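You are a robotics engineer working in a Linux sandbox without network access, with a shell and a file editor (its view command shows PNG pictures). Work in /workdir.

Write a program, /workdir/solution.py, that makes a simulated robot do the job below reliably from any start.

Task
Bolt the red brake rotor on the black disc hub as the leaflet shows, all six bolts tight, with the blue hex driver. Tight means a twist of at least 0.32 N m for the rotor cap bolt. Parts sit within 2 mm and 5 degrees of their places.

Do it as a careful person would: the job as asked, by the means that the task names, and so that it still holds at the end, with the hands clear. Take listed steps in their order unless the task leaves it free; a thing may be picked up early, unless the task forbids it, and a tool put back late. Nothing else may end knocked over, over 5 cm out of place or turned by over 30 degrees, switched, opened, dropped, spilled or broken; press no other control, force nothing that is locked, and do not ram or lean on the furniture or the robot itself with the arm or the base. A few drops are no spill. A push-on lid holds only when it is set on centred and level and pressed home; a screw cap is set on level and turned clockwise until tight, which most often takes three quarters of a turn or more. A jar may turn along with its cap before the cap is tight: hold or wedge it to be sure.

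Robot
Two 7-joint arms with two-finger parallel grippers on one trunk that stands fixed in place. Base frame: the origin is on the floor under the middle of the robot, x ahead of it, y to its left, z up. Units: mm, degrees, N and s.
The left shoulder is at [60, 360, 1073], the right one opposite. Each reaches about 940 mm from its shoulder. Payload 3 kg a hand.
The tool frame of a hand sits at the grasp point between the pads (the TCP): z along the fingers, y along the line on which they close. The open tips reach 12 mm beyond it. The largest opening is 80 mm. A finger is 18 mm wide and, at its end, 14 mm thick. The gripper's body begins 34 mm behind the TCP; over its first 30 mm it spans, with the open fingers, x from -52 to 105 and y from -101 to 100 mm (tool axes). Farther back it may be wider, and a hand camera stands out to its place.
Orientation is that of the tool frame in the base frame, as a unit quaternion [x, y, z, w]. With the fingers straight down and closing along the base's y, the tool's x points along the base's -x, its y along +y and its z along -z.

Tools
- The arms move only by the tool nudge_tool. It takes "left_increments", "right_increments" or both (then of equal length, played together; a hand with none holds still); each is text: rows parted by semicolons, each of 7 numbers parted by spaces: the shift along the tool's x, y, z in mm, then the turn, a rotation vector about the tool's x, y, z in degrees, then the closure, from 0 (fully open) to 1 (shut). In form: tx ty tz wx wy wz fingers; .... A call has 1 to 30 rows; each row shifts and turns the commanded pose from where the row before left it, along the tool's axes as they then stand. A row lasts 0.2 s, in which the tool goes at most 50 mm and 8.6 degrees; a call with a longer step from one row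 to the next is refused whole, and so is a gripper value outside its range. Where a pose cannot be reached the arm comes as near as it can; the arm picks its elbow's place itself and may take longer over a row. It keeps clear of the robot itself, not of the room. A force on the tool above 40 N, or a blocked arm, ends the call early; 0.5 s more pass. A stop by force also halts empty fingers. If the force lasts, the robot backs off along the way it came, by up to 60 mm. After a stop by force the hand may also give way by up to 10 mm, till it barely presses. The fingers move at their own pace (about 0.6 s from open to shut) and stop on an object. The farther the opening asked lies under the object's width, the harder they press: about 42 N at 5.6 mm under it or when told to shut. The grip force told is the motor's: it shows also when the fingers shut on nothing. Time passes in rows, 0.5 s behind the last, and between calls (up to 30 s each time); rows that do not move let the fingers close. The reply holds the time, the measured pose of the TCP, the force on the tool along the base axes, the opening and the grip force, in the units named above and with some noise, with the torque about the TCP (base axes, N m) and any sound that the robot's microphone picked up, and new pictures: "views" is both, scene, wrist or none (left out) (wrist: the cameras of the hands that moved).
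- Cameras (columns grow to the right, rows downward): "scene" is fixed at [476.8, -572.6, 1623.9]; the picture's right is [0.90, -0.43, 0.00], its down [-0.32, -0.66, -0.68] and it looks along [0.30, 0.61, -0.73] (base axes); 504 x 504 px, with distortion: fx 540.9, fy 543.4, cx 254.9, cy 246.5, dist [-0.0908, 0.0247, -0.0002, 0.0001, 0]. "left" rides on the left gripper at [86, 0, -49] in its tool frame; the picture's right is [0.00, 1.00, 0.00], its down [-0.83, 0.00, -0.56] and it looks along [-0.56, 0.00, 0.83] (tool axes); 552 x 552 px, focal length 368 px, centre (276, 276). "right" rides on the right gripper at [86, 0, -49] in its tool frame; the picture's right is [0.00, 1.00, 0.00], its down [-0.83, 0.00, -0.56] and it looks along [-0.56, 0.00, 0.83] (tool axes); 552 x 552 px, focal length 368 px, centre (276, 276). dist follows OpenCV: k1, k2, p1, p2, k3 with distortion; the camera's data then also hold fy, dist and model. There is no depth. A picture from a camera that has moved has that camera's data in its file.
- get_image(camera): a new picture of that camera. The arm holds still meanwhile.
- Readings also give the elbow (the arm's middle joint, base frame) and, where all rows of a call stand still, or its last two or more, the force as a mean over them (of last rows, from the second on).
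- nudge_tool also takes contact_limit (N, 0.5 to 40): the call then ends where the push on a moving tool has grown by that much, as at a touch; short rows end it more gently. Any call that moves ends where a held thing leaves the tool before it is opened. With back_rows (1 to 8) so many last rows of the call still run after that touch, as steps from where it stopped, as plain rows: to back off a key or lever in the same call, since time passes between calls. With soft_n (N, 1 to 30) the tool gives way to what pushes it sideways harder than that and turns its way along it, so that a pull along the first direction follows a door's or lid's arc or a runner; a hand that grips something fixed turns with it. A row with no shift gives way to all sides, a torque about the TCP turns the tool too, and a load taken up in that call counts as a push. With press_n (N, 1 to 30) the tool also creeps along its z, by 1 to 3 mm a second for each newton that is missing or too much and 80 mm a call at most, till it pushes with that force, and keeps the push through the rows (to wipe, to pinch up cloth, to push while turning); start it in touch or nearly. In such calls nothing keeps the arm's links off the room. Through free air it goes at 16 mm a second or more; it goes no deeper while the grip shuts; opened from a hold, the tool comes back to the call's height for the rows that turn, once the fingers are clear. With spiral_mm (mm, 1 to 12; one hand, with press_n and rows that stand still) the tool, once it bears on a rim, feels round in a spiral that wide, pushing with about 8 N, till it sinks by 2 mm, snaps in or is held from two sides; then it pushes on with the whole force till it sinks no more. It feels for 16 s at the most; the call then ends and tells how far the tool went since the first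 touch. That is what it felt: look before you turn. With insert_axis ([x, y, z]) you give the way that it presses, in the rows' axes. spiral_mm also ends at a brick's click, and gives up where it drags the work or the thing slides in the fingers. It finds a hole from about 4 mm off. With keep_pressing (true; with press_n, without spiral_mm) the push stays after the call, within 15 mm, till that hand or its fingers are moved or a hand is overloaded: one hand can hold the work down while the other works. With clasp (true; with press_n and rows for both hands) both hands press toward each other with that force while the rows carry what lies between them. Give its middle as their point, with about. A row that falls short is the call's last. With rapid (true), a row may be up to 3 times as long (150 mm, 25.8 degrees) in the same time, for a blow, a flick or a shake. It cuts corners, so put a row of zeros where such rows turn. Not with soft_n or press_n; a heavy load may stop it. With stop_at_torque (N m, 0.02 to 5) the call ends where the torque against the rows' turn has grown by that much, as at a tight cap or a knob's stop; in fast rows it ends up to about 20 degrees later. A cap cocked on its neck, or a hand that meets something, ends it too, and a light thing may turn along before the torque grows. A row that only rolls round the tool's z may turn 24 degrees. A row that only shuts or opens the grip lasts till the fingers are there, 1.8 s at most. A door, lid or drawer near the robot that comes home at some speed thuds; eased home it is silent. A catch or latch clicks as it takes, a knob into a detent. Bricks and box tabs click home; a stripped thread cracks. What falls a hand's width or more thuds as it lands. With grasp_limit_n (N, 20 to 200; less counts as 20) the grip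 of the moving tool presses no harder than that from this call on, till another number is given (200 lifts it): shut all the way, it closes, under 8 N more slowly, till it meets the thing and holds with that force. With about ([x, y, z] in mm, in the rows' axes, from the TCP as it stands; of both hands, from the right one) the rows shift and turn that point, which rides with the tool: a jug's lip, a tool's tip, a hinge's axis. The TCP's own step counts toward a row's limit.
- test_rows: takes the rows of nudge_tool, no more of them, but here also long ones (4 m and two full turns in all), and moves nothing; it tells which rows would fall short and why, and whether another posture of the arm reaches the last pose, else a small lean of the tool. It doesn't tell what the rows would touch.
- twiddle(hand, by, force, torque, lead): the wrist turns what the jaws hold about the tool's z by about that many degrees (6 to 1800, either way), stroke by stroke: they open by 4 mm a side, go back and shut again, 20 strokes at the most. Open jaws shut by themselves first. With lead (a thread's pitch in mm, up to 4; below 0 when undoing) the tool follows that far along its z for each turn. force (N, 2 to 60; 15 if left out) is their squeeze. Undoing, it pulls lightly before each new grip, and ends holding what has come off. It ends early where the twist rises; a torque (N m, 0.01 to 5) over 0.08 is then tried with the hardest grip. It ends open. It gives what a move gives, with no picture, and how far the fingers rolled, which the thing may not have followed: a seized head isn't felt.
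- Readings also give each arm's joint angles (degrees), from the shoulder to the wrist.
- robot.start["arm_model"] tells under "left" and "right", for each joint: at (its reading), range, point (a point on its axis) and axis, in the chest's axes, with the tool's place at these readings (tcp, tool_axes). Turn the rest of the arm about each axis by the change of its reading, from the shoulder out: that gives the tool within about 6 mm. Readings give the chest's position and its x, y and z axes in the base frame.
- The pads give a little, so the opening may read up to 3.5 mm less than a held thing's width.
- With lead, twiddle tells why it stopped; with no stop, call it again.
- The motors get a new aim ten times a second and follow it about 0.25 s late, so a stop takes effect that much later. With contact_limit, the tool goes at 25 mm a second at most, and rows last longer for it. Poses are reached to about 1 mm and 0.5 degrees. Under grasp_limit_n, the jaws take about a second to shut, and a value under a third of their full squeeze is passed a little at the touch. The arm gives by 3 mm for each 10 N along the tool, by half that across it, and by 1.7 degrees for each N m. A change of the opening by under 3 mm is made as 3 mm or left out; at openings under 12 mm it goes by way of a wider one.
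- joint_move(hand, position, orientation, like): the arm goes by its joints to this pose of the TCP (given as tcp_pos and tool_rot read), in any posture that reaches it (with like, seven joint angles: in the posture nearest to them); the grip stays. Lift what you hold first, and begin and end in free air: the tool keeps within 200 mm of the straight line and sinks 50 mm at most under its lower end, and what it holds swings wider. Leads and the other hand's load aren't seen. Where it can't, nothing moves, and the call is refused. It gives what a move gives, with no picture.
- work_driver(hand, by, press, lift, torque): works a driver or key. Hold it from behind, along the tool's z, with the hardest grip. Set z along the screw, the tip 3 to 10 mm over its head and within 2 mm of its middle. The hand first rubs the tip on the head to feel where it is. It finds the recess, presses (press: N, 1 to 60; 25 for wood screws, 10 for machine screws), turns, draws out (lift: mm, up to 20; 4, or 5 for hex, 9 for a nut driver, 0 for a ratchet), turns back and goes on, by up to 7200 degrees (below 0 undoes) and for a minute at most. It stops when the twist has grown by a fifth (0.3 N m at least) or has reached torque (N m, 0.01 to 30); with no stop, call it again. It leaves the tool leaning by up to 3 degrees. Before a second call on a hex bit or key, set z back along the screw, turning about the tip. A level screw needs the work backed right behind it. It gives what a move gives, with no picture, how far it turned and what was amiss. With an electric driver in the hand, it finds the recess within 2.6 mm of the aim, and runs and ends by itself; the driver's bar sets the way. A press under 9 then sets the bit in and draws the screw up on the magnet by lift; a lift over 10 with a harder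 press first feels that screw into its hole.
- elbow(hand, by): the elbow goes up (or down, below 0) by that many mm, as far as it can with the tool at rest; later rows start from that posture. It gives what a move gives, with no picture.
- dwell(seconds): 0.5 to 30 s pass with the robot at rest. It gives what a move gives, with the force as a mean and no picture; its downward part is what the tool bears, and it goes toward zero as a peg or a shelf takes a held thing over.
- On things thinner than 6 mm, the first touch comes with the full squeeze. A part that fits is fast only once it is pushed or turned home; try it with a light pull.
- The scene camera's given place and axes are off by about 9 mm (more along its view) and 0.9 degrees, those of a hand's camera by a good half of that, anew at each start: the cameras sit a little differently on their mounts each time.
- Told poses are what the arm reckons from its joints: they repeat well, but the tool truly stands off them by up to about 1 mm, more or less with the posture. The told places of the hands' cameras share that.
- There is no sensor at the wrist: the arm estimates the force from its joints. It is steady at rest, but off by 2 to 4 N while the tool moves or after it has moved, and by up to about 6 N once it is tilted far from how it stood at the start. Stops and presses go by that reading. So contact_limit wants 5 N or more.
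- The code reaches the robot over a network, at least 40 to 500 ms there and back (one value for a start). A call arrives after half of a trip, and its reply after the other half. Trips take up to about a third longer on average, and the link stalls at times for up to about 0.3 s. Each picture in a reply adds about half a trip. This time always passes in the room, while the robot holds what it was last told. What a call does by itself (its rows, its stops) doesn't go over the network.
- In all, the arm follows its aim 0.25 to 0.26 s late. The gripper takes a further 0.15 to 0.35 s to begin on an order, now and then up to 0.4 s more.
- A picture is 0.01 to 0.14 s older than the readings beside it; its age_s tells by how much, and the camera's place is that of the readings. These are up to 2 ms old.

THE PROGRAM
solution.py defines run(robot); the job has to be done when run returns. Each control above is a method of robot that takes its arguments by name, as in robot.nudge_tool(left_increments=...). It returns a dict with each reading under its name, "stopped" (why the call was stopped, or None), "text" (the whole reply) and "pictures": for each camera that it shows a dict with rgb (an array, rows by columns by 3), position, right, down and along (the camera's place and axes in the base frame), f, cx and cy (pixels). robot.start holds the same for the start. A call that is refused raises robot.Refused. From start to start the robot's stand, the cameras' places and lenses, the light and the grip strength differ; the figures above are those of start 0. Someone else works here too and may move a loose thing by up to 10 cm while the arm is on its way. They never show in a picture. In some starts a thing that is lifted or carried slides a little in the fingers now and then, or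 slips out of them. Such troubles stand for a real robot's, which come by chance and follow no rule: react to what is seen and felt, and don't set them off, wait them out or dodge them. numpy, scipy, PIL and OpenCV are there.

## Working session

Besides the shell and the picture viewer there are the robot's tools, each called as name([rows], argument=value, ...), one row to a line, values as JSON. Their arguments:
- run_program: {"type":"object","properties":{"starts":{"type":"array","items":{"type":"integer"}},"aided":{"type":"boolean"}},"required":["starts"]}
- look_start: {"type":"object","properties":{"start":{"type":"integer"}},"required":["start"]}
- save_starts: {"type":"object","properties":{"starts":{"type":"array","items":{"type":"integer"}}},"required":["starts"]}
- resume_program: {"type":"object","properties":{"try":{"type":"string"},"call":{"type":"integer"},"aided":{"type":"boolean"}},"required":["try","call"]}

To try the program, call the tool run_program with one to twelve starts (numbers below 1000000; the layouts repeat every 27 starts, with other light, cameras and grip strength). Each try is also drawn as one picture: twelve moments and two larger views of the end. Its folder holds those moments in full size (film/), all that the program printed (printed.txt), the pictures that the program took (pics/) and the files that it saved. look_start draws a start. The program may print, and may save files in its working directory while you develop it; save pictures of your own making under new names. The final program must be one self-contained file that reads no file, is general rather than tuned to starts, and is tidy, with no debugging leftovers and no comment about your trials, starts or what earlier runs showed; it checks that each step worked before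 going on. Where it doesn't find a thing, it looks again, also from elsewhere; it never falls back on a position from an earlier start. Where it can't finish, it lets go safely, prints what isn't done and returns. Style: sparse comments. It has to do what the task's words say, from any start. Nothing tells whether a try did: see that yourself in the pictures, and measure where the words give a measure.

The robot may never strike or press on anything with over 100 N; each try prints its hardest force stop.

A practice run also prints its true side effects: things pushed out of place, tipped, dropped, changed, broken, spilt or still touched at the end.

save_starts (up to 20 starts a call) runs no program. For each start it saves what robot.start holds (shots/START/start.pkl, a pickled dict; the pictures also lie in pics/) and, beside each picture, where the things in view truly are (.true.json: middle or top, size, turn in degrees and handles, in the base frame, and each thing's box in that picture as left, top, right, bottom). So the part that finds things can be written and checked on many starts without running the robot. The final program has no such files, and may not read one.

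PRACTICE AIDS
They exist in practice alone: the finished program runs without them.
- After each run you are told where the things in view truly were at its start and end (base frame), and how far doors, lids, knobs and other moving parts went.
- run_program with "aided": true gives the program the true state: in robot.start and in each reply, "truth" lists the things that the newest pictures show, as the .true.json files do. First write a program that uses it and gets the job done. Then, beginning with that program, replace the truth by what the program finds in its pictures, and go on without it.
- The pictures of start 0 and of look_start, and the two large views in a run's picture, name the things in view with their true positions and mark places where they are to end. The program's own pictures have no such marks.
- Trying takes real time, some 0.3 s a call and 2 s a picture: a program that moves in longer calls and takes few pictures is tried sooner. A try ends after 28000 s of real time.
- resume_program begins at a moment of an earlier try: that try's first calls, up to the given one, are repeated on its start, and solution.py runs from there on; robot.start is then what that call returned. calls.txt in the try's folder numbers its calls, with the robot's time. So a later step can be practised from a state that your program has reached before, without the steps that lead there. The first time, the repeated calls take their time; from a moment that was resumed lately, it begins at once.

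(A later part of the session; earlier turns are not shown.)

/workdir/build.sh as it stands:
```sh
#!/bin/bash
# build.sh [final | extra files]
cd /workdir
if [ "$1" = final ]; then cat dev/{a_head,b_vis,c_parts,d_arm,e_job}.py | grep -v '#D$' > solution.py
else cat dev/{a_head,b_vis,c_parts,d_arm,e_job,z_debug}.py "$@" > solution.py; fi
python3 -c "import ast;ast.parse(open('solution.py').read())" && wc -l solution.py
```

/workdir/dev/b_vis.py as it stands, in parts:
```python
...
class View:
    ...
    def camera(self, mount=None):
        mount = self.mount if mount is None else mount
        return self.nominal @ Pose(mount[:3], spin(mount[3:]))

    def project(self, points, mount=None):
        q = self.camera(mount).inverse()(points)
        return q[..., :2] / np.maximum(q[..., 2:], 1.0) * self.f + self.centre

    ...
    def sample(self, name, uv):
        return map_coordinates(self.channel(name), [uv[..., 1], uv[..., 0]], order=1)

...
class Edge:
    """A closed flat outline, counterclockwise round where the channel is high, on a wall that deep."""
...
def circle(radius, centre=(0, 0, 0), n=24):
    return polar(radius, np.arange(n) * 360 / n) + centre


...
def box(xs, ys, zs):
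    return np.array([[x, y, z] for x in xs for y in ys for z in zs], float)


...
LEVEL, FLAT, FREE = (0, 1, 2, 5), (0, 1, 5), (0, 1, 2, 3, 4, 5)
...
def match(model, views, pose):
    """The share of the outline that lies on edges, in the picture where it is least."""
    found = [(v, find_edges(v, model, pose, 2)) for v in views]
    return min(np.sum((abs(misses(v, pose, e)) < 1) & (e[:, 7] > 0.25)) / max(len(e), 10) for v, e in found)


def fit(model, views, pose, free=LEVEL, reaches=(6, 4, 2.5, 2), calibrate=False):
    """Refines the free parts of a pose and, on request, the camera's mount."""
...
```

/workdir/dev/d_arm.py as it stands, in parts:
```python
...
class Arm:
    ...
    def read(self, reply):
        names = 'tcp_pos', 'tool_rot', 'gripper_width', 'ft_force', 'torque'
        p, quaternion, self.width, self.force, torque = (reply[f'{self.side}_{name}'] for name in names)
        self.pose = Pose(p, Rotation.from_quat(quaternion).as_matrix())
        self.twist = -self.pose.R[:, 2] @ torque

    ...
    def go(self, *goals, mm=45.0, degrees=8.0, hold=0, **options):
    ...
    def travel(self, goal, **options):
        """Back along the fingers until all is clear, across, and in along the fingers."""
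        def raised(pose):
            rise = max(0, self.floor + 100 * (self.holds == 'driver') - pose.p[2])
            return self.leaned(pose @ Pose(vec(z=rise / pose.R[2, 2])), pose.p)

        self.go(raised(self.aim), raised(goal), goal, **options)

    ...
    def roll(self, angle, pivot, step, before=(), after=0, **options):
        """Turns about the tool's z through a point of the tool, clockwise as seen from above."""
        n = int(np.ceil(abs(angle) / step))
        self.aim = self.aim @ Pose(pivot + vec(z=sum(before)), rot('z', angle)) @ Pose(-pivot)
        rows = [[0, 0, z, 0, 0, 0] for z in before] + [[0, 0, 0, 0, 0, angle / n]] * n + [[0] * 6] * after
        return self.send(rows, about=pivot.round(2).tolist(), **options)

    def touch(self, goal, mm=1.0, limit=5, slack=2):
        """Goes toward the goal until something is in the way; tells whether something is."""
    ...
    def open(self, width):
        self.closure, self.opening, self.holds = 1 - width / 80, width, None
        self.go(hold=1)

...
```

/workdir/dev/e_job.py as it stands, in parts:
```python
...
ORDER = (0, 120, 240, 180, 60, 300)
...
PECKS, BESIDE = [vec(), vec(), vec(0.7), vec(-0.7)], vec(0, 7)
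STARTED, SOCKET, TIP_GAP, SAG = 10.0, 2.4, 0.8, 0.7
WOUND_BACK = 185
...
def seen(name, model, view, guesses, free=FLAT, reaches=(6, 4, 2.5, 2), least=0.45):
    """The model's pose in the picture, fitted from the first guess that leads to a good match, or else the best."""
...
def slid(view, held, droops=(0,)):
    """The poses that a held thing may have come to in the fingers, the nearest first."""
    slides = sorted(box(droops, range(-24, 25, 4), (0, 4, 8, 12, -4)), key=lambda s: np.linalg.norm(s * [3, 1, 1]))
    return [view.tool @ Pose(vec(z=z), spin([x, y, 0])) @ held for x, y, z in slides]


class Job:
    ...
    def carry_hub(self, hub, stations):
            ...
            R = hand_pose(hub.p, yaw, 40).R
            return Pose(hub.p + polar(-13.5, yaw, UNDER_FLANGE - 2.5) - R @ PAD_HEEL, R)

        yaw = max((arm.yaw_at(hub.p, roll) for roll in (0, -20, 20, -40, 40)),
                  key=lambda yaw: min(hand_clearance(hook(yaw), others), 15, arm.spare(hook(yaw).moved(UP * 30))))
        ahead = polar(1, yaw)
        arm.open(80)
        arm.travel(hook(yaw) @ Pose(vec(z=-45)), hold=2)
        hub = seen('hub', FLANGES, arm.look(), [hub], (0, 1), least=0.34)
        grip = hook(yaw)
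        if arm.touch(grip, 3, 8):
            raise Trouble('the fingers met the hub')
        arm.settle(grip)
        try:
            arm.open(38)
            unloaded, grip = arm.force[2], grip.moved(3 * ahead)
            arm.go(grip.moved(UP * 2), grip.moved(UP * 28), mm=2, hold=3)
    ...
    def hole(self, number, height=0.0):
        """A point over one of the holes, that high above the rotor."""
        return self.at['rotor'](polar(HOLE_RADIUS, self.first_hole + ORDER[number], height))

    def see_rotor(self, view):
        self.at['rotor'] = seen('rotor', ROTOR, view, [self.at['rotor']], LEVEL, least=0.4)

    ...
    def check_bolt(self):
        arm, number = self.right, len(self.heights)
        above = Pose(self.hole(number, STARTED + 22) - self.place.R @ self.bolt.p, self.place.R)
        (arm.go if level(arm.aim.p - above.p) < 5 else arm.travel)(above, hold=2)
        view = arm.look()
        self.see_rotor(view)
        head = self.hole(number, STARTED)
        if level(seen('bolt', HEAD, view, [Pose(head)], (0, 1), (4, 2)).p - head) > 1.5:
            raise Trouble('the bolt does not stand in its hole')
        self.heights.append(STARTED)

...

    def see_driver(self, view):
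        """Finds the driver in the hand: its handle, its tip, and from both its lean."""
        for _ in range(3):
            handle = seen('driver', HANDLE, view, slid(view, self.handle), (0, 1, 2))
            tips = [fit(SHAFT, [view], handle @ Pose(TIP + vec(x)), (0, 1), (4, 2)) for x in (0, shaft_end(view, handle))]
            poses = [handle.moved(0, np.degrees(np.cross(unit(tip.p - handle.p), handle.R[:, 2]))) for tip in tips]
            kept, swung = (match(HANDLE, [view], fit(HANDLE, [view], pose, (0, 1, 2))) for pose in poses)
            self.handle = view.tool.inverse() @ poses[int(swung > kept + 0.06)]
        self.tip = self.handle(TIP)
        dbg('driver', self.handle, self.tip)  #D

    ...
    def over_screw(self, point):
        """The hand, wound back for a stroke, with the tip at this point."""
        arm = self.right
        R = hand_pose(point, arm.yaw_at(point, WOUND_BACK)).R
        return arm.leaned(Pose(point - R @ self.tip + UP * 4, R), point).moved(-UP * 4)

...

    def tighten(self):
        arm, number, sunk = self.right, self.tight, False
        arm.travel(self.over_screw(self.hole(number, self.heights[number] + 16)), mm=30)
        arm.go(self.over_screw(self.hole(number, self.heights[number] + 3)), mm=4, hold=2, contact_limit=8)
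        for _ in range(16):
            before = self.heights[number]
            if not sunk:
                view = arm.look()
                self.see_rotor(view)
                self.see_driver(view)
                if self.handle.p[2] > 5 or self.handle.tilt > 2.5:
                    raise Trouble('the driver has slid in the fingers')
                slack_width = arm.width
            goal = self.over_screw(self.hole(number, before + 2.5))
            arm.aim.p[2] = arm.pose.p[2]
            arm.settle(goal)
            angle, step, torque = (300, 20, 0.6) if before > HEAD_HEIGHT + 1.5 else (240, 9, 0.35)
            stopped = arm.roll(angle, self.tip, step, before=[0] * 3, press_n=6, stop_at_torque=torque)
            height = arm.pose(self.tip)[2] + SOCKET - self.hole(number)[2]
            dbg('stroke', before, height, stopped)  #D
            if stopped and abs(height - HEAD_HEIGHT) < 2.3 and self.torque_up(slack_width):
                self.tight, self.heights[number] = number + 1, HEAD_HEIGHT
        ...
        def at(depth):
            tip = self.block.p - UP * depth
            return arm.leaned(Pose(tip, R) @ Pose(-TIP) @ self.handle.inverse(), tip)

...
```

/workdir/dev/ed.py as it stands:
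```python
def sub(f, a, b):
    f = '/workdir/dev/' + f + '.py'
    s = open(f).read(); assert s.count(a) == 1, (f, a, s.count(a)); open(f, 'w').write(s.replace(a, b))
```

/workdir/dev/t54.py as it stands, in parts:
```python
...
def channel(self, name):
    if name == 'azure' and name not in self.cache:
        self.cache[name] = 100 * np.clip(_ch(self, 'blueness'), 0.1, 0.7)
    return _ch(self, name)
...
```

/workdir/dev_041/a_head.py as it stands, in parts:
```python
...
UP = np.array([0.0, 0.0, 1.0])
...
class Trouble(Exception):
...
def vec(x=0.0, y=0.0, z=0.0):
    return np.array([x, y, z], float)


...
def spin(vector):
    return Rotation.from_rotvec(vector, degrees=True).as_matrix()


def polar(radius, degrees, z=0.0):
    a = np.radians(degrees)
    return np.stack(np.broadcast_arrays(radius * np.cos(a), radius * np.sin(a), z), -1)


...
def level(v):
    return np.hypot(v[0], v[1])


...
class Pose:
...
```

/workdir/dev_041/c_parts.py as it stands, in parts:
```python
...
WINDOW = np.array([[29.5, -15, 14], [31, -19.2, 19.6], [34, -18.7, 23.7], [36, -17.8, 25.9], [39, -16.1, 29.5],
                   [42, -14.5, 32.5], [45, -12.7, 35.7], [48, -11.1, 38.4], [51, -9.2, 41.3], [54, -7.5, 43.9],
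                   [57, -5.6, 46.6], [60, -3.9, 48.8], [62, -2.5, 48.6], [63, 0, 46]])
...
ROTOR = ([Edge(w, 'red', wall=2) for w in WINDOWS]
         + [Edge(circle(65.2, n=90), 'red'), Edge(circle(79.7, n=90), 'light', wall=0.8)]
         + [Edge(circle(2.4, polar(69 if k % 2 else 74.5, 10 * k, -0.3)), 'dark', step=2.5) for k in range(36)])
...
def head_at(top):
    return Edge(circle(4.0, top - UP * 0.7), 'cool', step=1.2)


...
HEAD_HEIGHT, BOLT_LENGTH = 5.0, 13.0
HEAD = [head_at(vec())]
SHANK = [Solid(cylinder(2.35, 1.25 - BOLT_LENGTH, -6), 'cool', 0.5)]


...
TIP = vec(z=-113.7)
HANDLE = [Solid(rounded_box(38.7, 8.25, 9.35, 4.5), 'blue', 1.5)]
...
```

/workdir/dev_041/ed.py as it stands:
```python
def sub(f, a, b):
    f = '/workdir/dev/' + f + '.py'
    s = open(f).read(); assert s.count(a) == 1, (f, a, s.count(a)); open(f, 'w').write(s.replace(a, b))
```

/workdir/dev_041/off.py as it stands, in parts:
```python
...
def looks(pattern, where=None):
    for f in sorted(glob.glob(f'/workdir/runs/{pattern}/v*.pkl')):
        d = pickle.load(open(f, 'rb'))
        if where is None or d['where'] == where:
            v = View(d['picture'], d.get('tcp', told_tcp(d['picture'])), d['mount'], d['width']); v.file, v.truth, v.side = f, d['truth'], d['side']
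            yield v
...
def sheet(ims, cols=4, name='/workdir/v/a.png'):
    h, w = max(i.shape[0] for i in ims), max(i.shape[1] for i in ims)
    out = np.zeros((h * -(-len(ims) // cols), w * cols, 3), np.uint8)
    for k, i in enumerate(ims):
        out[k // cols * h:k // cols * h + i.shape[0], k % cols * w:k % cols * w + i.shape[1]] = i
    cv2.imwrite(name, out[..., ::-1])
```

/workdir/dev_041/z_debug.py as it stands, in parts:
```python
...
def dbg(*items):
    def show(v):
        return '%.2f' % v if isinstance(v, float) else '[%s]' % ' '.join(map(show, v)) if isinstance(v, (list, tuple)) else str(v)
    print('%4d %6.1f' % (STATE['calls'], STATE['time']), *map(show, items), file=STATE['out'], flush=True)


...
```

```bash
cd /workdir && cat > /tmp/e.py <<'E'
exec(open('/workdir/dev/ed.py').read())
sub('c_parts', '''HEAD = [head_at(vec())]
''', '''HEAD = [head_at(vec())]
RECESS = [Edge(circle(2.2, vec(z=-0.3)), 'dark', step=0.8)]
''')
sub('e_job', '''        if level(seen('bolt', HEAD, view, [Pose(head)], (0, 1), (4, 2)).p - head) > 1.5:''',
 '''        if level(seen('bolt', RECESS, view, [Pose(head)], (0, 1), (4, 2), 0.35).p - head) > 2.2:''')
sub('e_job', "[hub], (0, 1), least=0.34)", "[hub], (0, 1, 2), least=0.34)")
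sub('d_arm', "        n = int(np.ceil(abs(angle) / step))\n", "        n = int(np.ceil(abs(angle) / min(step, max(8, 100 / (level(pivot) + 0.1)))))\n")
sub('e_job', '''    def see_driver(self, view):
        """Finds the driver in the hand: its handle, its tip, and from both its lean."""
        for _ in range(3):
            handle = seen('driver', HANDLE, view, slid(view, self.handle), (0, 1, 2))
''', '''    def see_driver(self, view, free=(0, 1, 2)):
        """Finds the driver in the hand: its handle, its tip, and from both its lean."""
        for _ in range(3):
            handle = seen('driver', HANDLE, view, slid(view, self.handle)[:None if 2 in free else 1], free, least=0.35)
''')
sub('e_job', "fit(HANDLE, [view], pose, (0, 1, 2))) for pose in poses)", "fit(HANDLE, [view], pose, free)) for pose in poses)")
sub('e_job', '''    def tighten(self):
        arm, number, sunk = self.right, self.tight, False
        arm.travel(self.over_screw(self.hole(number, self.heights[number] + 16)), mm=30)
        arm.go(self.over_screw(self.hole(number, self.heights[number] + 3)), mm=4, hold=2, contact_limit=8)
        for _ in range(16):
            before = self.heights[number]
            if not sunk:
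                view = arm.look()
                self.see_rotor(view)
                self.see_driver(view)
                if self.handle.p[2] > 5 or self.handle.tilt > 2.5:
                    raise Trouble('the driver has slid in the fingers')
                slack_width = arm.width
''', '''    def aim_driver(self, number):
        """A picture leaves the driver's depth in the fingers vague, so its tip is set on the rotor between two bolts."""
        arm = self.right

        def look(point, free):
            arm.go(self.over_screw(point), mm=4, hold=2)
            view = arm.look()
            self.see_rotor(view)
            self.see_driver(view, free)

        spot = self.at['rotor'](polar(24, self.first_hole + ORDER[number] + 30))
        arm.go(self.over_screw(arm.aim(self.tip) * [1, 1, 0] + UP * (spot[2] + 18)), mm=4)
        look(spot + UP * 18, (0, 1, 2))
        if not arm.touch(self.over_screw(spot - UP * 7), 1.5):
            raise Trouble('the driver does not meet the rotor')
        dbg('felt tip', arm.pose(self.tip) - spot)  #D
        self.handle.p[2] += arm.pose(self.tip)[2] - self.hole(number)[2]
        self.tip = self.handle(TIP)
        arm.go(self.over_screw(spot + UP * (STARTED + 4)), mm=4)
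        look(self.hole(number, STARTED + 3), (0, 1))
        if abs(self.handle.p[2]) > 6 or self.handle.tilt > 2.5:
            raise Trouble('the driver has slid in the fingers')

    def tighten(self):
        arm, number, sunk = self.right, self.tight, False
        arm.travel(self.over_screw(self.hole(number, 28)), mm=30)
        for _ in range(16):
            before = self.heights[number]
            if not sunk:
                self.aim_driver(number)
                slack_width = arm.width
''')
E
python3 /tmp/e.py && ./build.sh
```

```text
1322 solution.py
```

run_program(starts=[160,171], aided=true)

```text
start 160: the program ran to its end; ended at 1341 s after 615 calls; force stops 0; side effects: none; picture: runs/047_start160/film.png
truly, at the start (base frame, mm): red brake rotor middle [810.0, 140.0, 838.0], turned -70.0 degrees; rotor cap bolt middle [740.0, -130.0, 825.0], turned -90.0 degrees; rotor cap bolt middle [740.0, -158.0, 825.0], turned -90.0 degrees; rotor cap bolt middle [740.0, -186.0, 825.0], turned -90.0 degrees; rotor cap bolt middle [740.0, -214.0, 825.0], turned -90.0 degrees; rotor cap bolt middle [740.0, -242.0, 825.0], turned -90.0 degrees; rotor cap bolt middle [740.0, -270.0, 825.0], turned -90.0 degrees; blue hex driver middle [850.0, -220.0, 871.0], turned -90.0 degrees; rotor job board middle [790.0, -30.0, 824.0], turned -90.0 degrees
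truly, at the end (base frame, mm): red brake rotor middle [710.0, 3.0, 931.0], turned -90.0 degrees; rotor cap bolt middle [690.0, -7.0, 931.0], turned 7.0 degrees; rotor cap bolt middle [692.0, 15.0, 931.0], turned -82.0 degrees; rotor cap bolt middle [730.0, 12.0, 931.0], turned -72.0 degrees; rotor cap bolt middle [708.0, -19.0, 931.0], turned -1.0 degrees
Done: the rotor is on the hub and its six bolts are tight.

start 171: the program ran to its end; ended at 1161 s after 559 calls; force stops 0; side effects: none; picture: runs/047_start171/film.png
truly, at the start (base frame, mm): red brake rotor middle [710.0, 140.0, 838.0], turned -70.0 degrees; rotor cap bolt middle [640.0, -130.0, 825.0], turned -90.0 degrees; rotor cap bolt middle [640.0, -158.0, 825.0], turned -90.0 degrees; rotor cap bolt middle [640.0, -186.0, 825.0], turned -90.0 degrees; rotor cap bolt middle [640.0, -214.0, 825.0], turned -90.0 degrees; rotor cap bolt middle [640.0, -242.0, 825.0], turned -90.0 degrees; rotor cap bolt middle [640.0, -270.0, 825.0], turned -90.0 degrees; blue hex driver middle [750.0, -220.0, 871.0], turned -90.0 degrees; green star driver middle [680.0, 429.0, 806.0], turned -90.0 degrees; black disc hub middle [735.0, -30.0, 877.0], turned -90.0 degrees; rotor job board middle [690.0, -30.0, 824.0], turned -90.0 degrees; rotor leaflet middle [910.0, -280.0, 933.0], turned -90.0 degrees
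truly, at the end (base frame, mm): red brake rotor middle [736.0, -29.0, 931.0], turned -92.0 degrees; rotor cap bolt middle [717.0, -39.0, 931.0], turned -69.0 degrees; rotor cap bolt middle [754.0, -42.0, 931.0], turned -127.0 degrees; rotor cap bolt middle [738.0, -7.0, 931.0], turned -13.0 degrees; rotor cap bolt middle [718.0, -17.0, 931.0], turned -118.0 degrees; rotor cap bolt middle [756.0, -20.0, 931.0], turned -74.0 degrees; rotor cap bolt middle [735.0, -51.0, 931.0], turned -9.0 degrees; green star driver middle [680.0, 429.0, 806.0], turned -90.0 degrees
Done: the rotor is on the hub and its six bolts are tight.
```

```bash
cd /workdir && cat > dev/str.sh <<'E'
#!/bin/bash
for d in runs/$1_start*; do echo $d; grep "stroke\|felt tip\|== tighten\| driver <.*\] *$" $d/trace.txt | grep -v seen | awk '/stroke/{printf "%s%s ", $5, ($6=="True"?"*":"")} /felt tip/{gsub(/[\[\]]/,""); printf "(felt %s) ", $7} / driver </{gsub(/[<>]/,""); h=$4" "$6" "$8} /== tighten/{print "|", h}'; done
E
chmod +x dev/str.sh; dev/str.sh 047; grep -A12 -m1 "felt tip" runs/047_start160/trace.txt | cut -c1-170;  grep -B5 -m1 "felt tip" runs/047_start160/trace.txt | cut -c1-170
```

```text
runs/047_start160
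(felt 0.95) 8.55 8.05 7.05 6.45 5.64 5.15 4.64 4.25 3.94* | 0.10 -0.55 t0.12
(felt 0.46) 9.26 11.75 (felt 0.59) 7.62 7.02 6.12 5.62 5.12 4.62 4.02* | 0.61 -1.05 t0.11
(felt 0.74) 8.63 7.74 6.93 6.13 5.72 5.22 4.73 4.23 4.13* | -0.09 -1.36 t0.35
(felt 1.06) 8.49 7.59 6.99 6.48 5.79 5.29 4.69 4.09 3.90* | -0.45 -0.82 t0.51
(felt -3.11) 8.37 7.77 7.17 6.07 5.77 5.77* (felt 0.49) 5.08 4.48 4.08* | 0.50 -1.57 t0.28
(felt -3.22) 8.47 7.87 7.18 6.59 5.68 5.07 4.97 (felt -3.11) 4.03* | 0.72 -1.77 t0.33
runs/047_start171
(felt 1.28) 8.35 7.75 7.05 6.25 5.86 5.36 4.66 4.16 5.75* (felt 0.84) 4.82* | 0.06 0.07 t0.50
(felt 0.27) 9.11 8.42 7.81 6.90 6.20 5.81 5.12 4.73* | 0.58 -0.30 t0.62
(felt 0.61) 8.47 7.47 6.97 6.17 5.87 4.97 4.57 3.97* | -0.05 0.29 t0.21
(felt 0.98) 8.08 7.28 6.78 5.98 5.28 4.88 4.48 3.88 5.48* | -0.36 0.43 t0.47
(felt 0.51) 8.80 8.21 7.50 6.90 6.10 5.41 4.91 4.81* | 0.20 -0.64 t0.64
(felt 0.59) 8.55 7.86 7.15 6.65 5.75 5.35 4.57 4.17* | -0.41 -0.28 t0.28
 162  303.2 felt tip [-0.7  -0.99  0.95]
 163  304.7     r go 4 <720.20 -19.30 1058.30 y32.16 t0.23> e [-0.43 -0.06 -0.25] f [0.80 0.30 -2.00] tw -0.24 w 17.00 g 28.80  
 164  306.4     r go 5 <708.60 -20.50 1057.70 y32.63 t0.32> e [-0.12 -0.54 -0.3 ] f [0.90 0.30 -0.70] tw 0.10 w 17.00 g 29.30  
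 165  306.4     look 39 e [-0.12 -0.54 -0.3 ] [ 0.16  0.35 -0.04]
 165  306.4         TRUE red brake rotor [710.00 2.00 931.00] -88.00 0 [930.00 932.00]
 165  306.4         TRUE blue hex driver [708.00 -21.00 1007.00] 33.00 0 [945.00 1069.00]
 165  306.4 seen rotor <709.57 2.40 931.71 y-27.83 t0.00> 0.77 moved [-0.28  0.2  -0.15] tried 0
 165  306.4 seen driver <708.69 -20.49 1058.25 y-147.37 t0.43> 0.78 moved [-0.35 -0.25  0.  ] tried 0
 165  306.4 seen driver <708.71 -20.47 1058.25 y-147.37 t0.47> 0.78 moved [0.03 0.02 0.  ] tried 0
 165  306.4 seen driver <708.71 -20.47 1058.25 y-147.37 t0.49> 0.78 moved [-0.01 -0.    0.  ] tried 0
 165  306.4 driver <0.10 0.03 -0.55 y-180.00 t0.12> [  0.1   -0.21 113.15]
 166  308.3     r go 3 <709.30 -19.60 1057.60 y32.74 t0.23> e [0.02 0.23 0.24] f [-0.70 -0.50 -0.80] tw 0.05 w 17.00 g 29.10  
 167  313.2     r roll 18 <709.80 -19.60 1051.00 y92.59 t0.26> e [ 0.33  0.09 -6.36] f [-0.10 -1.60 5.40] tw -0.03 w 17.00 g 28.70  
 160  297.4 seen driver <720.44 -19.33 1062.44 y-147.38 t0.39> 0.84 moved [ 0.01  0.   -0.  ] tried 0
 160  297.4 seen driver <720.44 -19.33 1062.45 y-147.38 t0.39> 0.84 moved [ 0. -0.  0.] tried 0
 160  297.4 driver <0.51 0.01 -1.05 y180.00 t0.08> [  0.36   0.02 112.65]
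 161  301.8     r go 17 <719.70 -19.80 1045.00 y32.74 t0.26> e [0. 0. 0.] f [0.80 -0.60 0.00] tw 0.10 w 17.00 g 28.60 stopped in row 15 (right hand): the force on the too
 162  303.2     r go 6 <719.80 -19.80 1045.00 y32.16 t0.23> e [0. 0. 0.] f [0.30 -0.60 0.30] tw -0.07 w 17.00 g 28.40 stopped in row 3 (right hand): the force on the tool
 162  303.2 felt tip [-0.7  -0.99  0.95]
```

```bash
cd /workdir && sed -i 's/STARTED, SOCKET, TIP_GAP, SAG = 10.0, 2.4,/STARTED, SOCKET, TIP_GAP, SAG = 10.0, 3.2,/' dev/e_job.py && python3 -c "import scipy,cv2,numpy;print(scipy.__version__,cv2.__version__,numpy.__version__)"; nproc; cat > dev/t55.py <<'E'
exec(open('/workdir/dev/off.py').read())
ims=[]
for s in (151,153,154,156,158):
    vs = list(looks(f'042_start{s}'))[-4:]
    print(s, [(t['centre'], t['yaw'], t['tilt']) for t in vs[0].truth if 'red brake' in t['name'] or 'hub' in t['name']])
    ims += [cv2.resize(v.rgb.astype(np.uint8), (368,368), interpolation=cv2.INTER_AREA) for v in vs]
sheet([ims[4*i+k] for k in (0,1,2) for i in range(5)], 5)
E
python3 dev/t55.py
```

```text
1.16.1 4.12.0 2.3.5
2
151 [([714.0, 129.0, 879.0], -75.0, 27), ([660.0, 51.0, 877.0], -90.0, 0)]
153 [([708.0, 157.0, 840.0], -74.0, 8), ([698.0, 39.0, 877.0], -90.0, 0)]
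154 [([730.0, 32.0, 877.0], -99.0, 57), ([736.0, -30.0, 877.0], -90.0, 0)]
156 [([707.0, 121.0, 886.0], -72.0, 38), ([658.0, 54.0, 877.0], -90.0, 0)]
158 [([745.0, 54.0, 876.0], -62.0, 57), ([709.0, 5.0, 877.0], -86.0, 0)]
```

View /workdir/v/a.png

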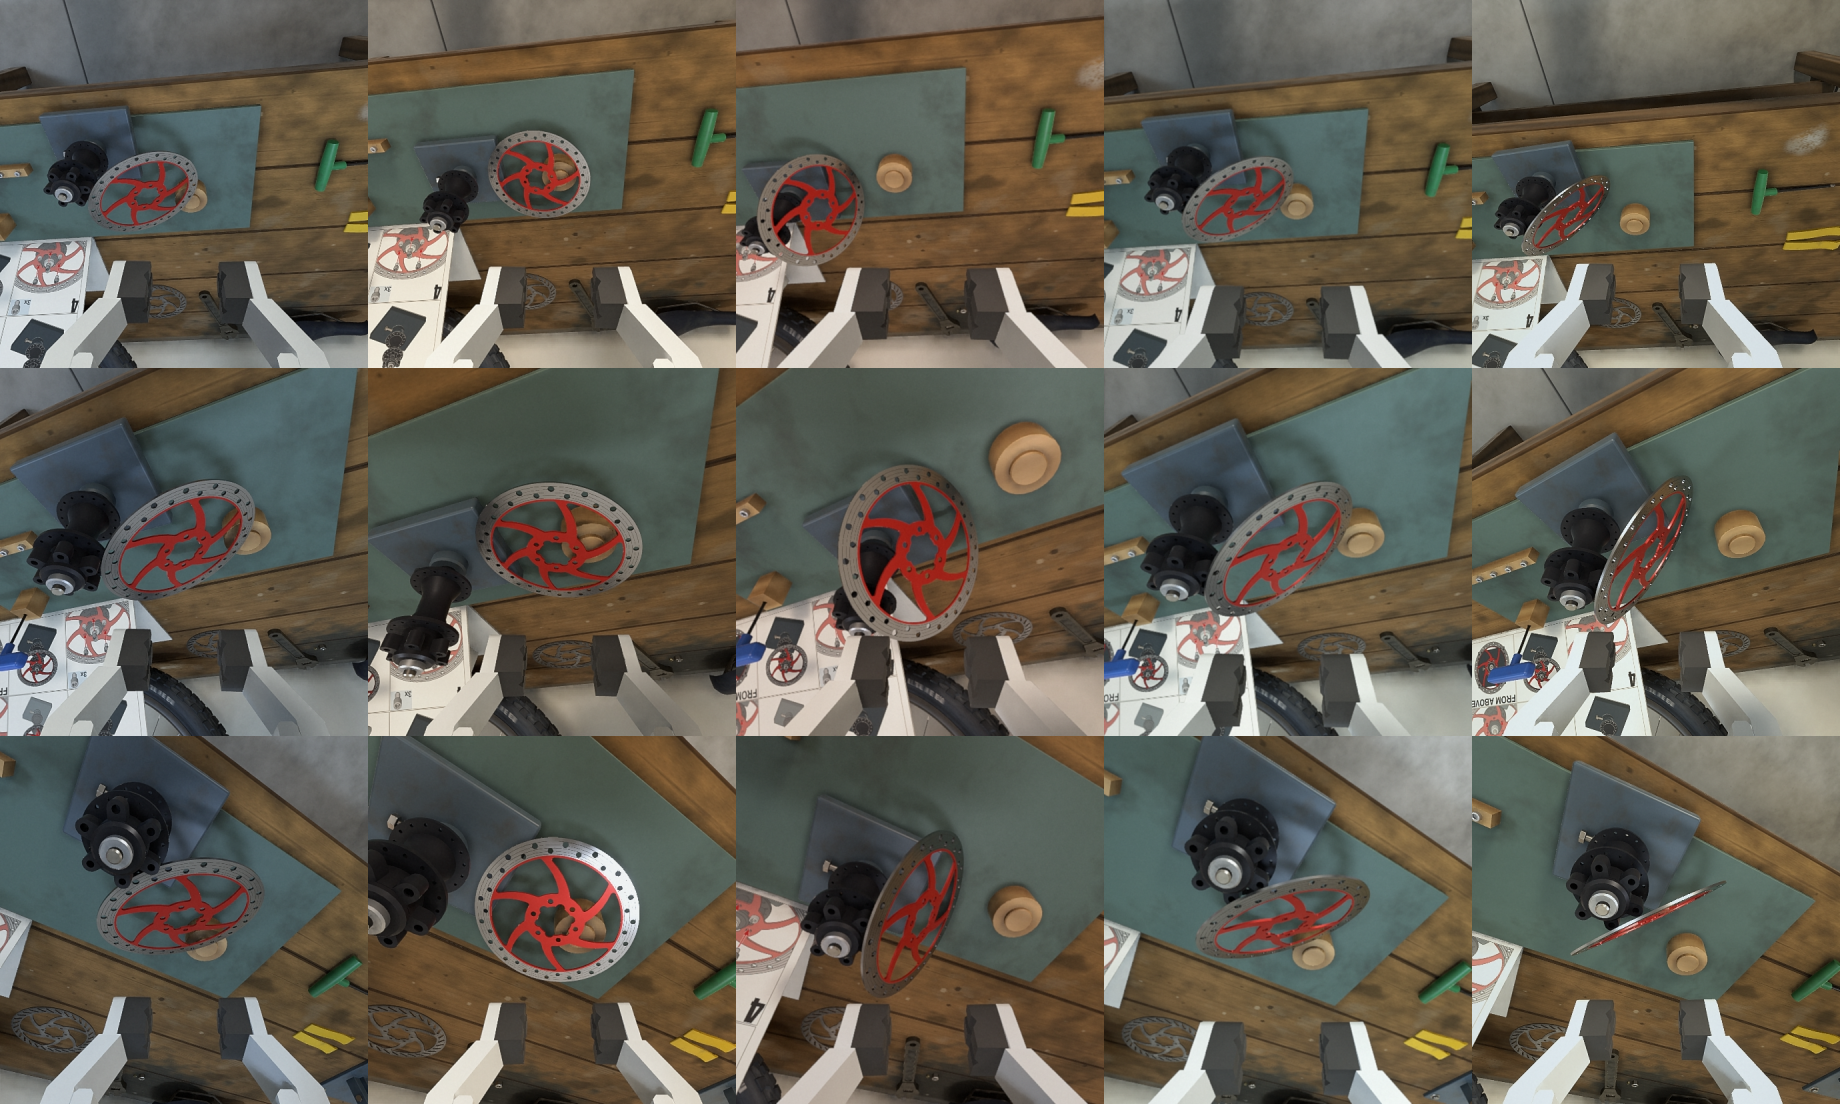

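```bash
cd /workdir && cat > dev/t56.py <<'E'
exec(open('/workdir/dev/off.py').read())
import time
from scipy.optimize import differential_evolution
def hunt(views, marks, low, high, tilt, yaw, seed=0):
    """Any pose in a box: the one that brings the model's points nearest to the marked pixels, and how near in mm."""
    maps = [(v, points, np.where(v.channel('free'), cv2.distanceTransform(np.uint8(v.channel(name) < least), cv2.DIST_L2, 3), -1).astype(np.float32))
            for v in views for points, name, least in marks]

    def turns(x):
        return spin(x[:, 3:] * [1, 1, 0]) @ spin(x[:, 3:] * [0, 0, 1])

    def cost(x):
        R, total = turns(x.T), 0
        for view, points, distance in maps:
            uv = np.float32(view.project(points @ R.transpose(0, 2, 1) + x.T[:, None, :3]))
            px = cv2.remap(distance, uv[..., 0], uv[..., 1], cv2.INTER_NEAREST, borderValue=-1)
            total += np.where(px < 0, 2, np.sqrt(np.minimum(px, 100))).sum(1)
        return total / sum(len(m[1]) for m in maps)

    bounds = [*zip(low, high), (-tilt, tilt), (-tilt, tilt), (-yaw, yaw)]
    best = differential_evolution(cost, bounds, STRAT, 120, POP, 0, vectorized=True, updating='deferred', polish=False, recombination=.9, seed=seed)
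    return Pose(best.x[:3], turns(best.x[None])[0]), best.fun
SPOKES = np.vstack([circle(25, n=12), circle(64, n=18)] + [polar(WINDOW[1:-2:2, 0], WINDOW[1:-2:2, 1:].mean(1) + a) for a in range(30, 360, 60)])
for STRAT, POP in (('best1bin', 40), ('rand1bin', 25), ('randtobest1bin', 40)):
  print(STRAT)
  for s in range(151, 160):
    vs = list(looks(f'042_start{s}'))[-4:]
    t = [t for t in vs[0].truth if 'red brake' in t['name']][0]
    out=[]
    for seed in range(3):
        t0 = time.time()
        p, c = hunt(vs[:3], [(SPOKES, 'redness', .6)], (500, -150, 809), (900, 420, 960), 80, 40, seed)
        out.append('%5.1f %3.0f %.2f' % (np.linalg.norm(p.p - t['centre']), p.tilt, c))
    dt = time.time() - t0
    q = fit(ROTOR, vs[1:], p, FREE, (8,5,3,2))
    print(s, t['tilt'], ' | '.join(out), '%.1fs' % dt, q.p - t['centre'], np.round([match(ROTOR, [v], q) for v in vs[1:]], 2))
E
python3 dev/t56.py
```

```text
best1binTraceback (most recent call last):
  File "/workdir/dev/t56.py", line 32, in <module>
    p, c = hunt(vs[:3], [(SPOKES, 'redness', .6)], (500, -150, 809), (900, 420, 960), 80, 40, seed)
           ~~~~^^^^^^^^^^^^^^^^^^^^^^^^^^^^^^^^^^^^^^^^^^^^^^^^^^^^^^^^^^^^^^^^^^^^^^^^^^^^^^^^^^^^
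  File "/workdir/dev/t56.py", line 21, in hunt
    best = differential_evolution(cost, bounds, STRAT, 120, POP, 0, vectorized=True, updating='deferred', polish=False, recombination=.9, seed=seed)
    return fun(*args, **kwargs)
    with DifferentialEvolutionSolver(func, bounds, args=args,
         ~~~~~~~~~~~~~~~~~~~~~~~~~~~^^^^^^^^^^^^^^^^^^^^^^^^^
                                     strategy=strategy,
                                     ^^^^^^^^^^^^^^^^^^
    ...<11 lines>...
                                     integrality=integrality,
                                     ^^^^^^^^^^^^^^^^^^^^^^^^
                                     vectorized=vectorized) as solver:
                                     ^^^^^^^^^^^^^^^^^^^^^^
    raise ValueError("Please select a valid mutation strategy")
ValueError: Please select a valid mutation strategy
```

```bash
cd /workdir && sed -i 's/differential_evolution(cost, bounds, STRAT/differential_evolution(cost, bounds, (), STRAT/' dev/t56.py && python3 dev/t56.py
```

```text
best1bin
151 27  33.8  57 0.39 |  32.8  57 0.39 |  22.3  60 0.47 0.5s [ -1.9   -6.35 -17.76] [0.14 0.19 0.13]
152 0  34.0  51 0.47 |  28.5  63 0.50 |  34.1  51 0.47 0.4s [ 29.85  13.01 -18.34] [0.15 0.13 0.12]
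153 8  32.3  50 0.48 |   0.8   8 0.01 |  31.9  58 0.41 0.4s [  1.82  -7.41 -30.17] [0.11 0.11 0.09]
154 57   0.7  58 0.02 |  36.3  76 0.53 |   0.5  58 0.02 0.4s [-0.13  0.32  0.5 ] [0.92 0.6  0.81]
155 0  40.3  50 0.28 |   0.9   1 0.07 |  41.5  51 0.28 0.5s [ 34.04  12.88 -21.15] [0.11 0.1  0.11]
156 38  32.9  61 0.57 |  35.5  61 0.57 |  57.1  61 0.61 0.5s [ 34.95  15.17 -43.45] [0.15 0.1  0.07]
157 0  31.0  62 0.42 |  30.2  63 0.43 |  31.3  62 0.42 0.5s [  1.23  -9.63 -24.53] [0.09 0.09 0.11]
158 57 289.3  20 2.00 | 313.6  57 2.00 | 271.1  83 2.00 0.1s [-243.43 -102.95   60.2 ] [0. 0. 0.]
159 6  34.8  51 0.38 |  29.6  60 0.52 |  29.6  60 0.52 0.4s [  3.66  -7.82 -31.95] [0.1  0.1  0.09]
rand1bin
151 27  29.3  57 0.55 |  44.3  55 0.56 |  57.7  53 0.57 0.2s [ 38.97   9.6  -36.48] [0.12 0.18 0.1 ]
152 0   7.9   4 0.42 |   8.8   4 0.58 |   3.3   3 0.41 0.3s [ 0.22 -0.64  0.72] [0.97 0.99 1.  ]
153 8   4.9   7 0.56 |   9.4  10 0.44 |  43.8  48 0.60 0.3s [ 34.32  18.43 -18.17] [0.15 0.19 0.1 ]
154 57  50.2  75 0.64 |   4.8  56 0.42 |  11.0  61 0.39 0.3s [-0.13  0.32  0.5 ] [0.92 0.6  0.82]
155 0  32.8  53 0.63 |  35.5  50 0.48 |  37.5  50 0.61 0.2s [ 28.44  18.83 -18.04] [0.15 0.15 0.13]
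156 38  50.5  61 0.69 |  42.6  65 0.80 |  49.7  62 0.72 0.3s [ 34.87   8.11 -36.44] [0.12 0.12 0.15]
157 0   3.6   1 0.23 |  36.1  56 0.57 |  12.9   7 0.54 0.2s [0.53 0.49 0.67] [0.97 0.99 0.99]
158 57  62.5  59 1.30 | 281.1  58 2.00 | 284.7  23 2.00 0.1s [-206.16 -222.72  -12.54] [0.   0.   0.07]
159 6  32.2  50 0.59 |  33.0  52 0.51 |  39.1  51 0.50 0.2s [ 34.35  11.87 -16.51] [0.11 0.14 0.08]
randtobest1bin
151 27  32.7  57 0.39 |  34.8  57 0.39 |  33.4  57 0.39 0.4s [ 24.54   7.39 -18.2 ] [0.19 0.16 0.14]
152 0  26.9  63 0.50 | 309.3  35 2.00 |  33.8  51 0.47 0.4s [ 25.27  14.66 -14.48] [0.14 0.15 0.08]
153 8  31.7  59 0.42 |  31.9  50 0.48 |   0.7   8 0.01 0.3s [ 0.04 -0.09  0.85] [0.95 0.99 0.97]
154 57   0.2  58 0.02 |   0.3  58 0.02 |   0.4  58 0.02 0.4s [-0.13  0.32  0.5 ] [0.92 0.59 0.82]
155 0  40.2  51 0.28 |  40.1  51 0.28 |  51.3  49 0.30 0.4s [ 42.67  14.47 -27.07] [0.11 0.16 0.12]
156 38  57.4  61 0.62 |  36.5  61 0.58 |  32.9  61 0.58 0.5s [ 22.34  10.59 -19.14] [0.18 0.12 0.13]
157 0  30.9  62 0.42 |   1.3   1 0.01 |   1.2   1 0.01 0.5s [0.53 0.49 0.67] [0.97 0.99 0.99]
158 57 216.8  56 2.00 | 224.9  66 2.00 |   1.3  59 0.22 0.5s [-0.54 -0.43 -0.59] [0.55 0.38 0.84]
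159 6  35.7  51 0.38 |  36.4  51 0.37 |  35.7  51 0.37 0.4s [ 31.45  14.78 -13.8 ] [0.1  0.13 0.07]/workdir/dev/t56.py:17: RuntimeWarning: invalid value encountered in sqrt
  total += np.where(px < 0, 2, np.sqrt(np.minimum(px, 100))).sum(1)
```

```bash
cd /workdir && cat > dev/t56.py <<'E'
exec(open('/workdir/dev/off.py').read())
import time
from scipy.optimize import differential_evolution
def densest(views, name, least, size, low, high):
    grid = box(*(np.arange(a, b, 8) for a, b in zip(low, high)))
    score = 1
    for v in views:
        px = size * v.f / np.linalg.norm(v.camera().p - grid.mean(0))
        v.cache['blob'] = cv2.GaussianBlur(np.float32(v.channel(name) > least), (0, 0), px)
        score = score * (v.sample('blob', v.project(grid)) + 0.01)
    return grid[np.argmax(score)]
def hunt(views, marks, low, high, tilt, yaw, seed=0):
    maps = []
    for v in views:
        for points, name, least, on in marks:
            mask = v.channel(name) > least
            cost = np.sqrt(cv2.distanceTransform(np.uint8(~mask), cv2.DIST_L2, 3)) if on else NEG * np.float32(mask)
            maps.append((v, points, np.where(v.channel('free'), cost, 1).astype(np.float32)))

    def turns(x):
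        return spin(x[:, 3:] * [1, 1, 0]) @ spin(x[:, 3:] * [0, 0, 1])

    def cost(x):
        R, total = turns(x.T), 0
        for view, points, image in maps:
            uv = np.float32(view.project(points @ R.transpose(0, 2, 1) + x.T[:, None, :3]))
            total += cv2.remap(image, uv[..., 0], uv[..., 1], cv2.INTER_LINEAR, borderValue=3).mean(1)
        return total / len(views)

    bounds = [*zip(low, high), (-tilt, tilt), (-tilt, tilt), (-yaw, yaw)]
    best = differential_evolution(cost, bounds, (), STRAT, IT, POP, 0, vectorized=True, updating='deferred', polish=False, recombination=.9, seed=seed)
    return Pose(best.x[:3], turns(best.x[None])[0]), best.fun
SPOKES = np.vstack([circle(25, n=12), circle(64, n=18)] + [polar(WINDOW[1:-2:2, 0], WINDOW[1:-2:2, 1:].mean(1) + a) for a in range(30, 360, 60)])
GAPS = np.vstack([circle(72, n=18), circle(8, n=6)] + [polar(WINDOW[3:-3:2, 0], WINDOW[3:-3:2, 1:].mean(1) + a) for a in range(0, 360, 60)])
for STRAT, POP, IT, NEG in (('best1bin', 60, 80, 3), ('rand1bin', 25, 300, 3)):
  print(STRAT)
  for s in range(151, 160):
    vs = list(looks(f'042_start{s}'))[-4:]
    t = [t for t in vs[0].truth if 'red brake' in t['name']][0]
    out=[]
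    c0 = densest(vs[:3], 'redness', .6, 30, (500, -150, 809), (900, 420, 960))
    for seed in range(4):
        t0 = time.time()
        p, c = hunt(vs[:3], [(SPOKES, 'redness', .6, 1), (GAPS, 'redness', .6, 0)], c0 - 30, c0 + 30, 80, 40, seed)
        out.append('%5.1f %3.0f %.2f' % (np.linalg.norm(p.p - t['centre']), p.tilt, c))
    dt = time.time() - t0
    q = fit(ROTOR, vs[1:], p, FREE, (8,5,3,2))
    print(s, t['tilt'], c0 - t['centre'], ' | '.join(out), '%.1fs' % dt, np.round([match(ROTOR, [v], q) for v in vs[1:]], 2))
E
python3 dev/t56.py
```

```text
best1bin
151 27 [-6.  1.  2.]   0.5  27 0.13 |   0.5  27 0.13 |   0.5  27 0.13 |   0.5  27 0.13 0.7s [0.82 0.84 0.96]
152 0 [ 0. -5. -5.]   1.3   0 0.01 |   1.3   1 0.01 |   1.3   1 0.01 |   1.3   0 0.01 0.7s [0.97 0.99 1.  ]
153 8 [ 0. -3. -7.]   0.7   7 0.01 |   0.6   8 0.01 |   0.7   7 0.01 |   0.7   8 0.01 0.7s [0.95 0.99 0.97]
154 57 [ 2. -6.  4.]   0.3  58 0.02 |   0.3  58 0.02 |   0.3  58 0.02 |   0.3  58 0.02 0.7s [0.92 0.6  0.81]
155 0 [ 2. -2. -5.]   0.7   1 0.08 |   0.7   1 0.08 |   0.7   1 0.08 |   0.8   1 0.08 0.7s [0.99 0.99 0.99]
156 38 [ 1.  1. -5.]   2.0  38 0.29 |   2.0  38 0.29 |   2.0  38 0.29 |   2.0  38 0.29 0.8s [0.71 0.6  0.98]
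157 0 [  6.  -2. -13.]   1.0   0 0.02 |   1.0   0 0.02 |   0.9   0 0.02 |   1.1   0 0.02 0.7s [0.97 0.99 0.99]
158 57 [-5.  4. -3.]   2.0  57 0.77 |   2.0  57 0.77 |   2.0  57 0.77 |   2.0  57 0.77 0.8s [0.55 0.37 0.84]
159 6 [ 11.  -3. -21.]   0.6   5 0.13 |   0.7   5 0.13 |   0.6   5 0.13 |   0.6   5 0.13 0.8s [0.92 0.99 0.97]
rand1bin
151 27 [-6.  1.  2.]   0.5  27 0.13 |   0.5  27 0.13 |   0.5  27 0.13 |   0.5  27 0.13 1.1s [0.82 0.84 0.96]
152 0 [ 0. -5. -5.]   1.3   0 0.01 |   1.3   1 0.01 |   1.3   0 0.01 |   1.3   0 0.01 1.0s [0.97 0.99 1.  ]
153 8 [ 0. -3. -7.]   0.7   7 0.01 |   0.7   8 0.01 |   0.7   7 0.01 |   0.7   8 0.01 1.1s [0.95 0.99 0.97]
154 57 [ 2. -6.  4.]   0.2  58 0.02 |   0.2  58 0.02 |   0.2  58 0.03 |   0.3  58 0.02 1.0s [0.92 0.6  0.81]
155 0 [ 2. -2. -5.]   0.7   1 0.08 |   0.7   1 0.08 |   0.7   1 0.08 |   0.7   1 0.08 0.9s [0.99 0.99 0.99]
156 38 [ 1.  1. -5.]   2.0  38 0.29 |   2.0  38 0.29 |   2.0  38 0.29 |   2.0  38 0.29 1.0s [0.71 0.6  0.98]
157 0 [  6.  -2. -13.]   1.0   0 0.02 |   1.1   0 0.02 |   1.0   0 0.02 |   1.0   0 0.02 0.9s [0.97 0.99 0.99]
158 57 [-5.  4. -3.]   2.0  57 0.77 |   2.0  57 0.77 |   1.9  57 0.77 |   2.0  57 0.77 1.0s [0.55 0.37 0.84]
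159 6 [ 11.  -3. -21.]   0.7   5 0.13 |   0.6   5 0.13 |   0.7   5 0.13 |   0.7   5 0.13 1.0s [0.92 0.99 0.97]
```

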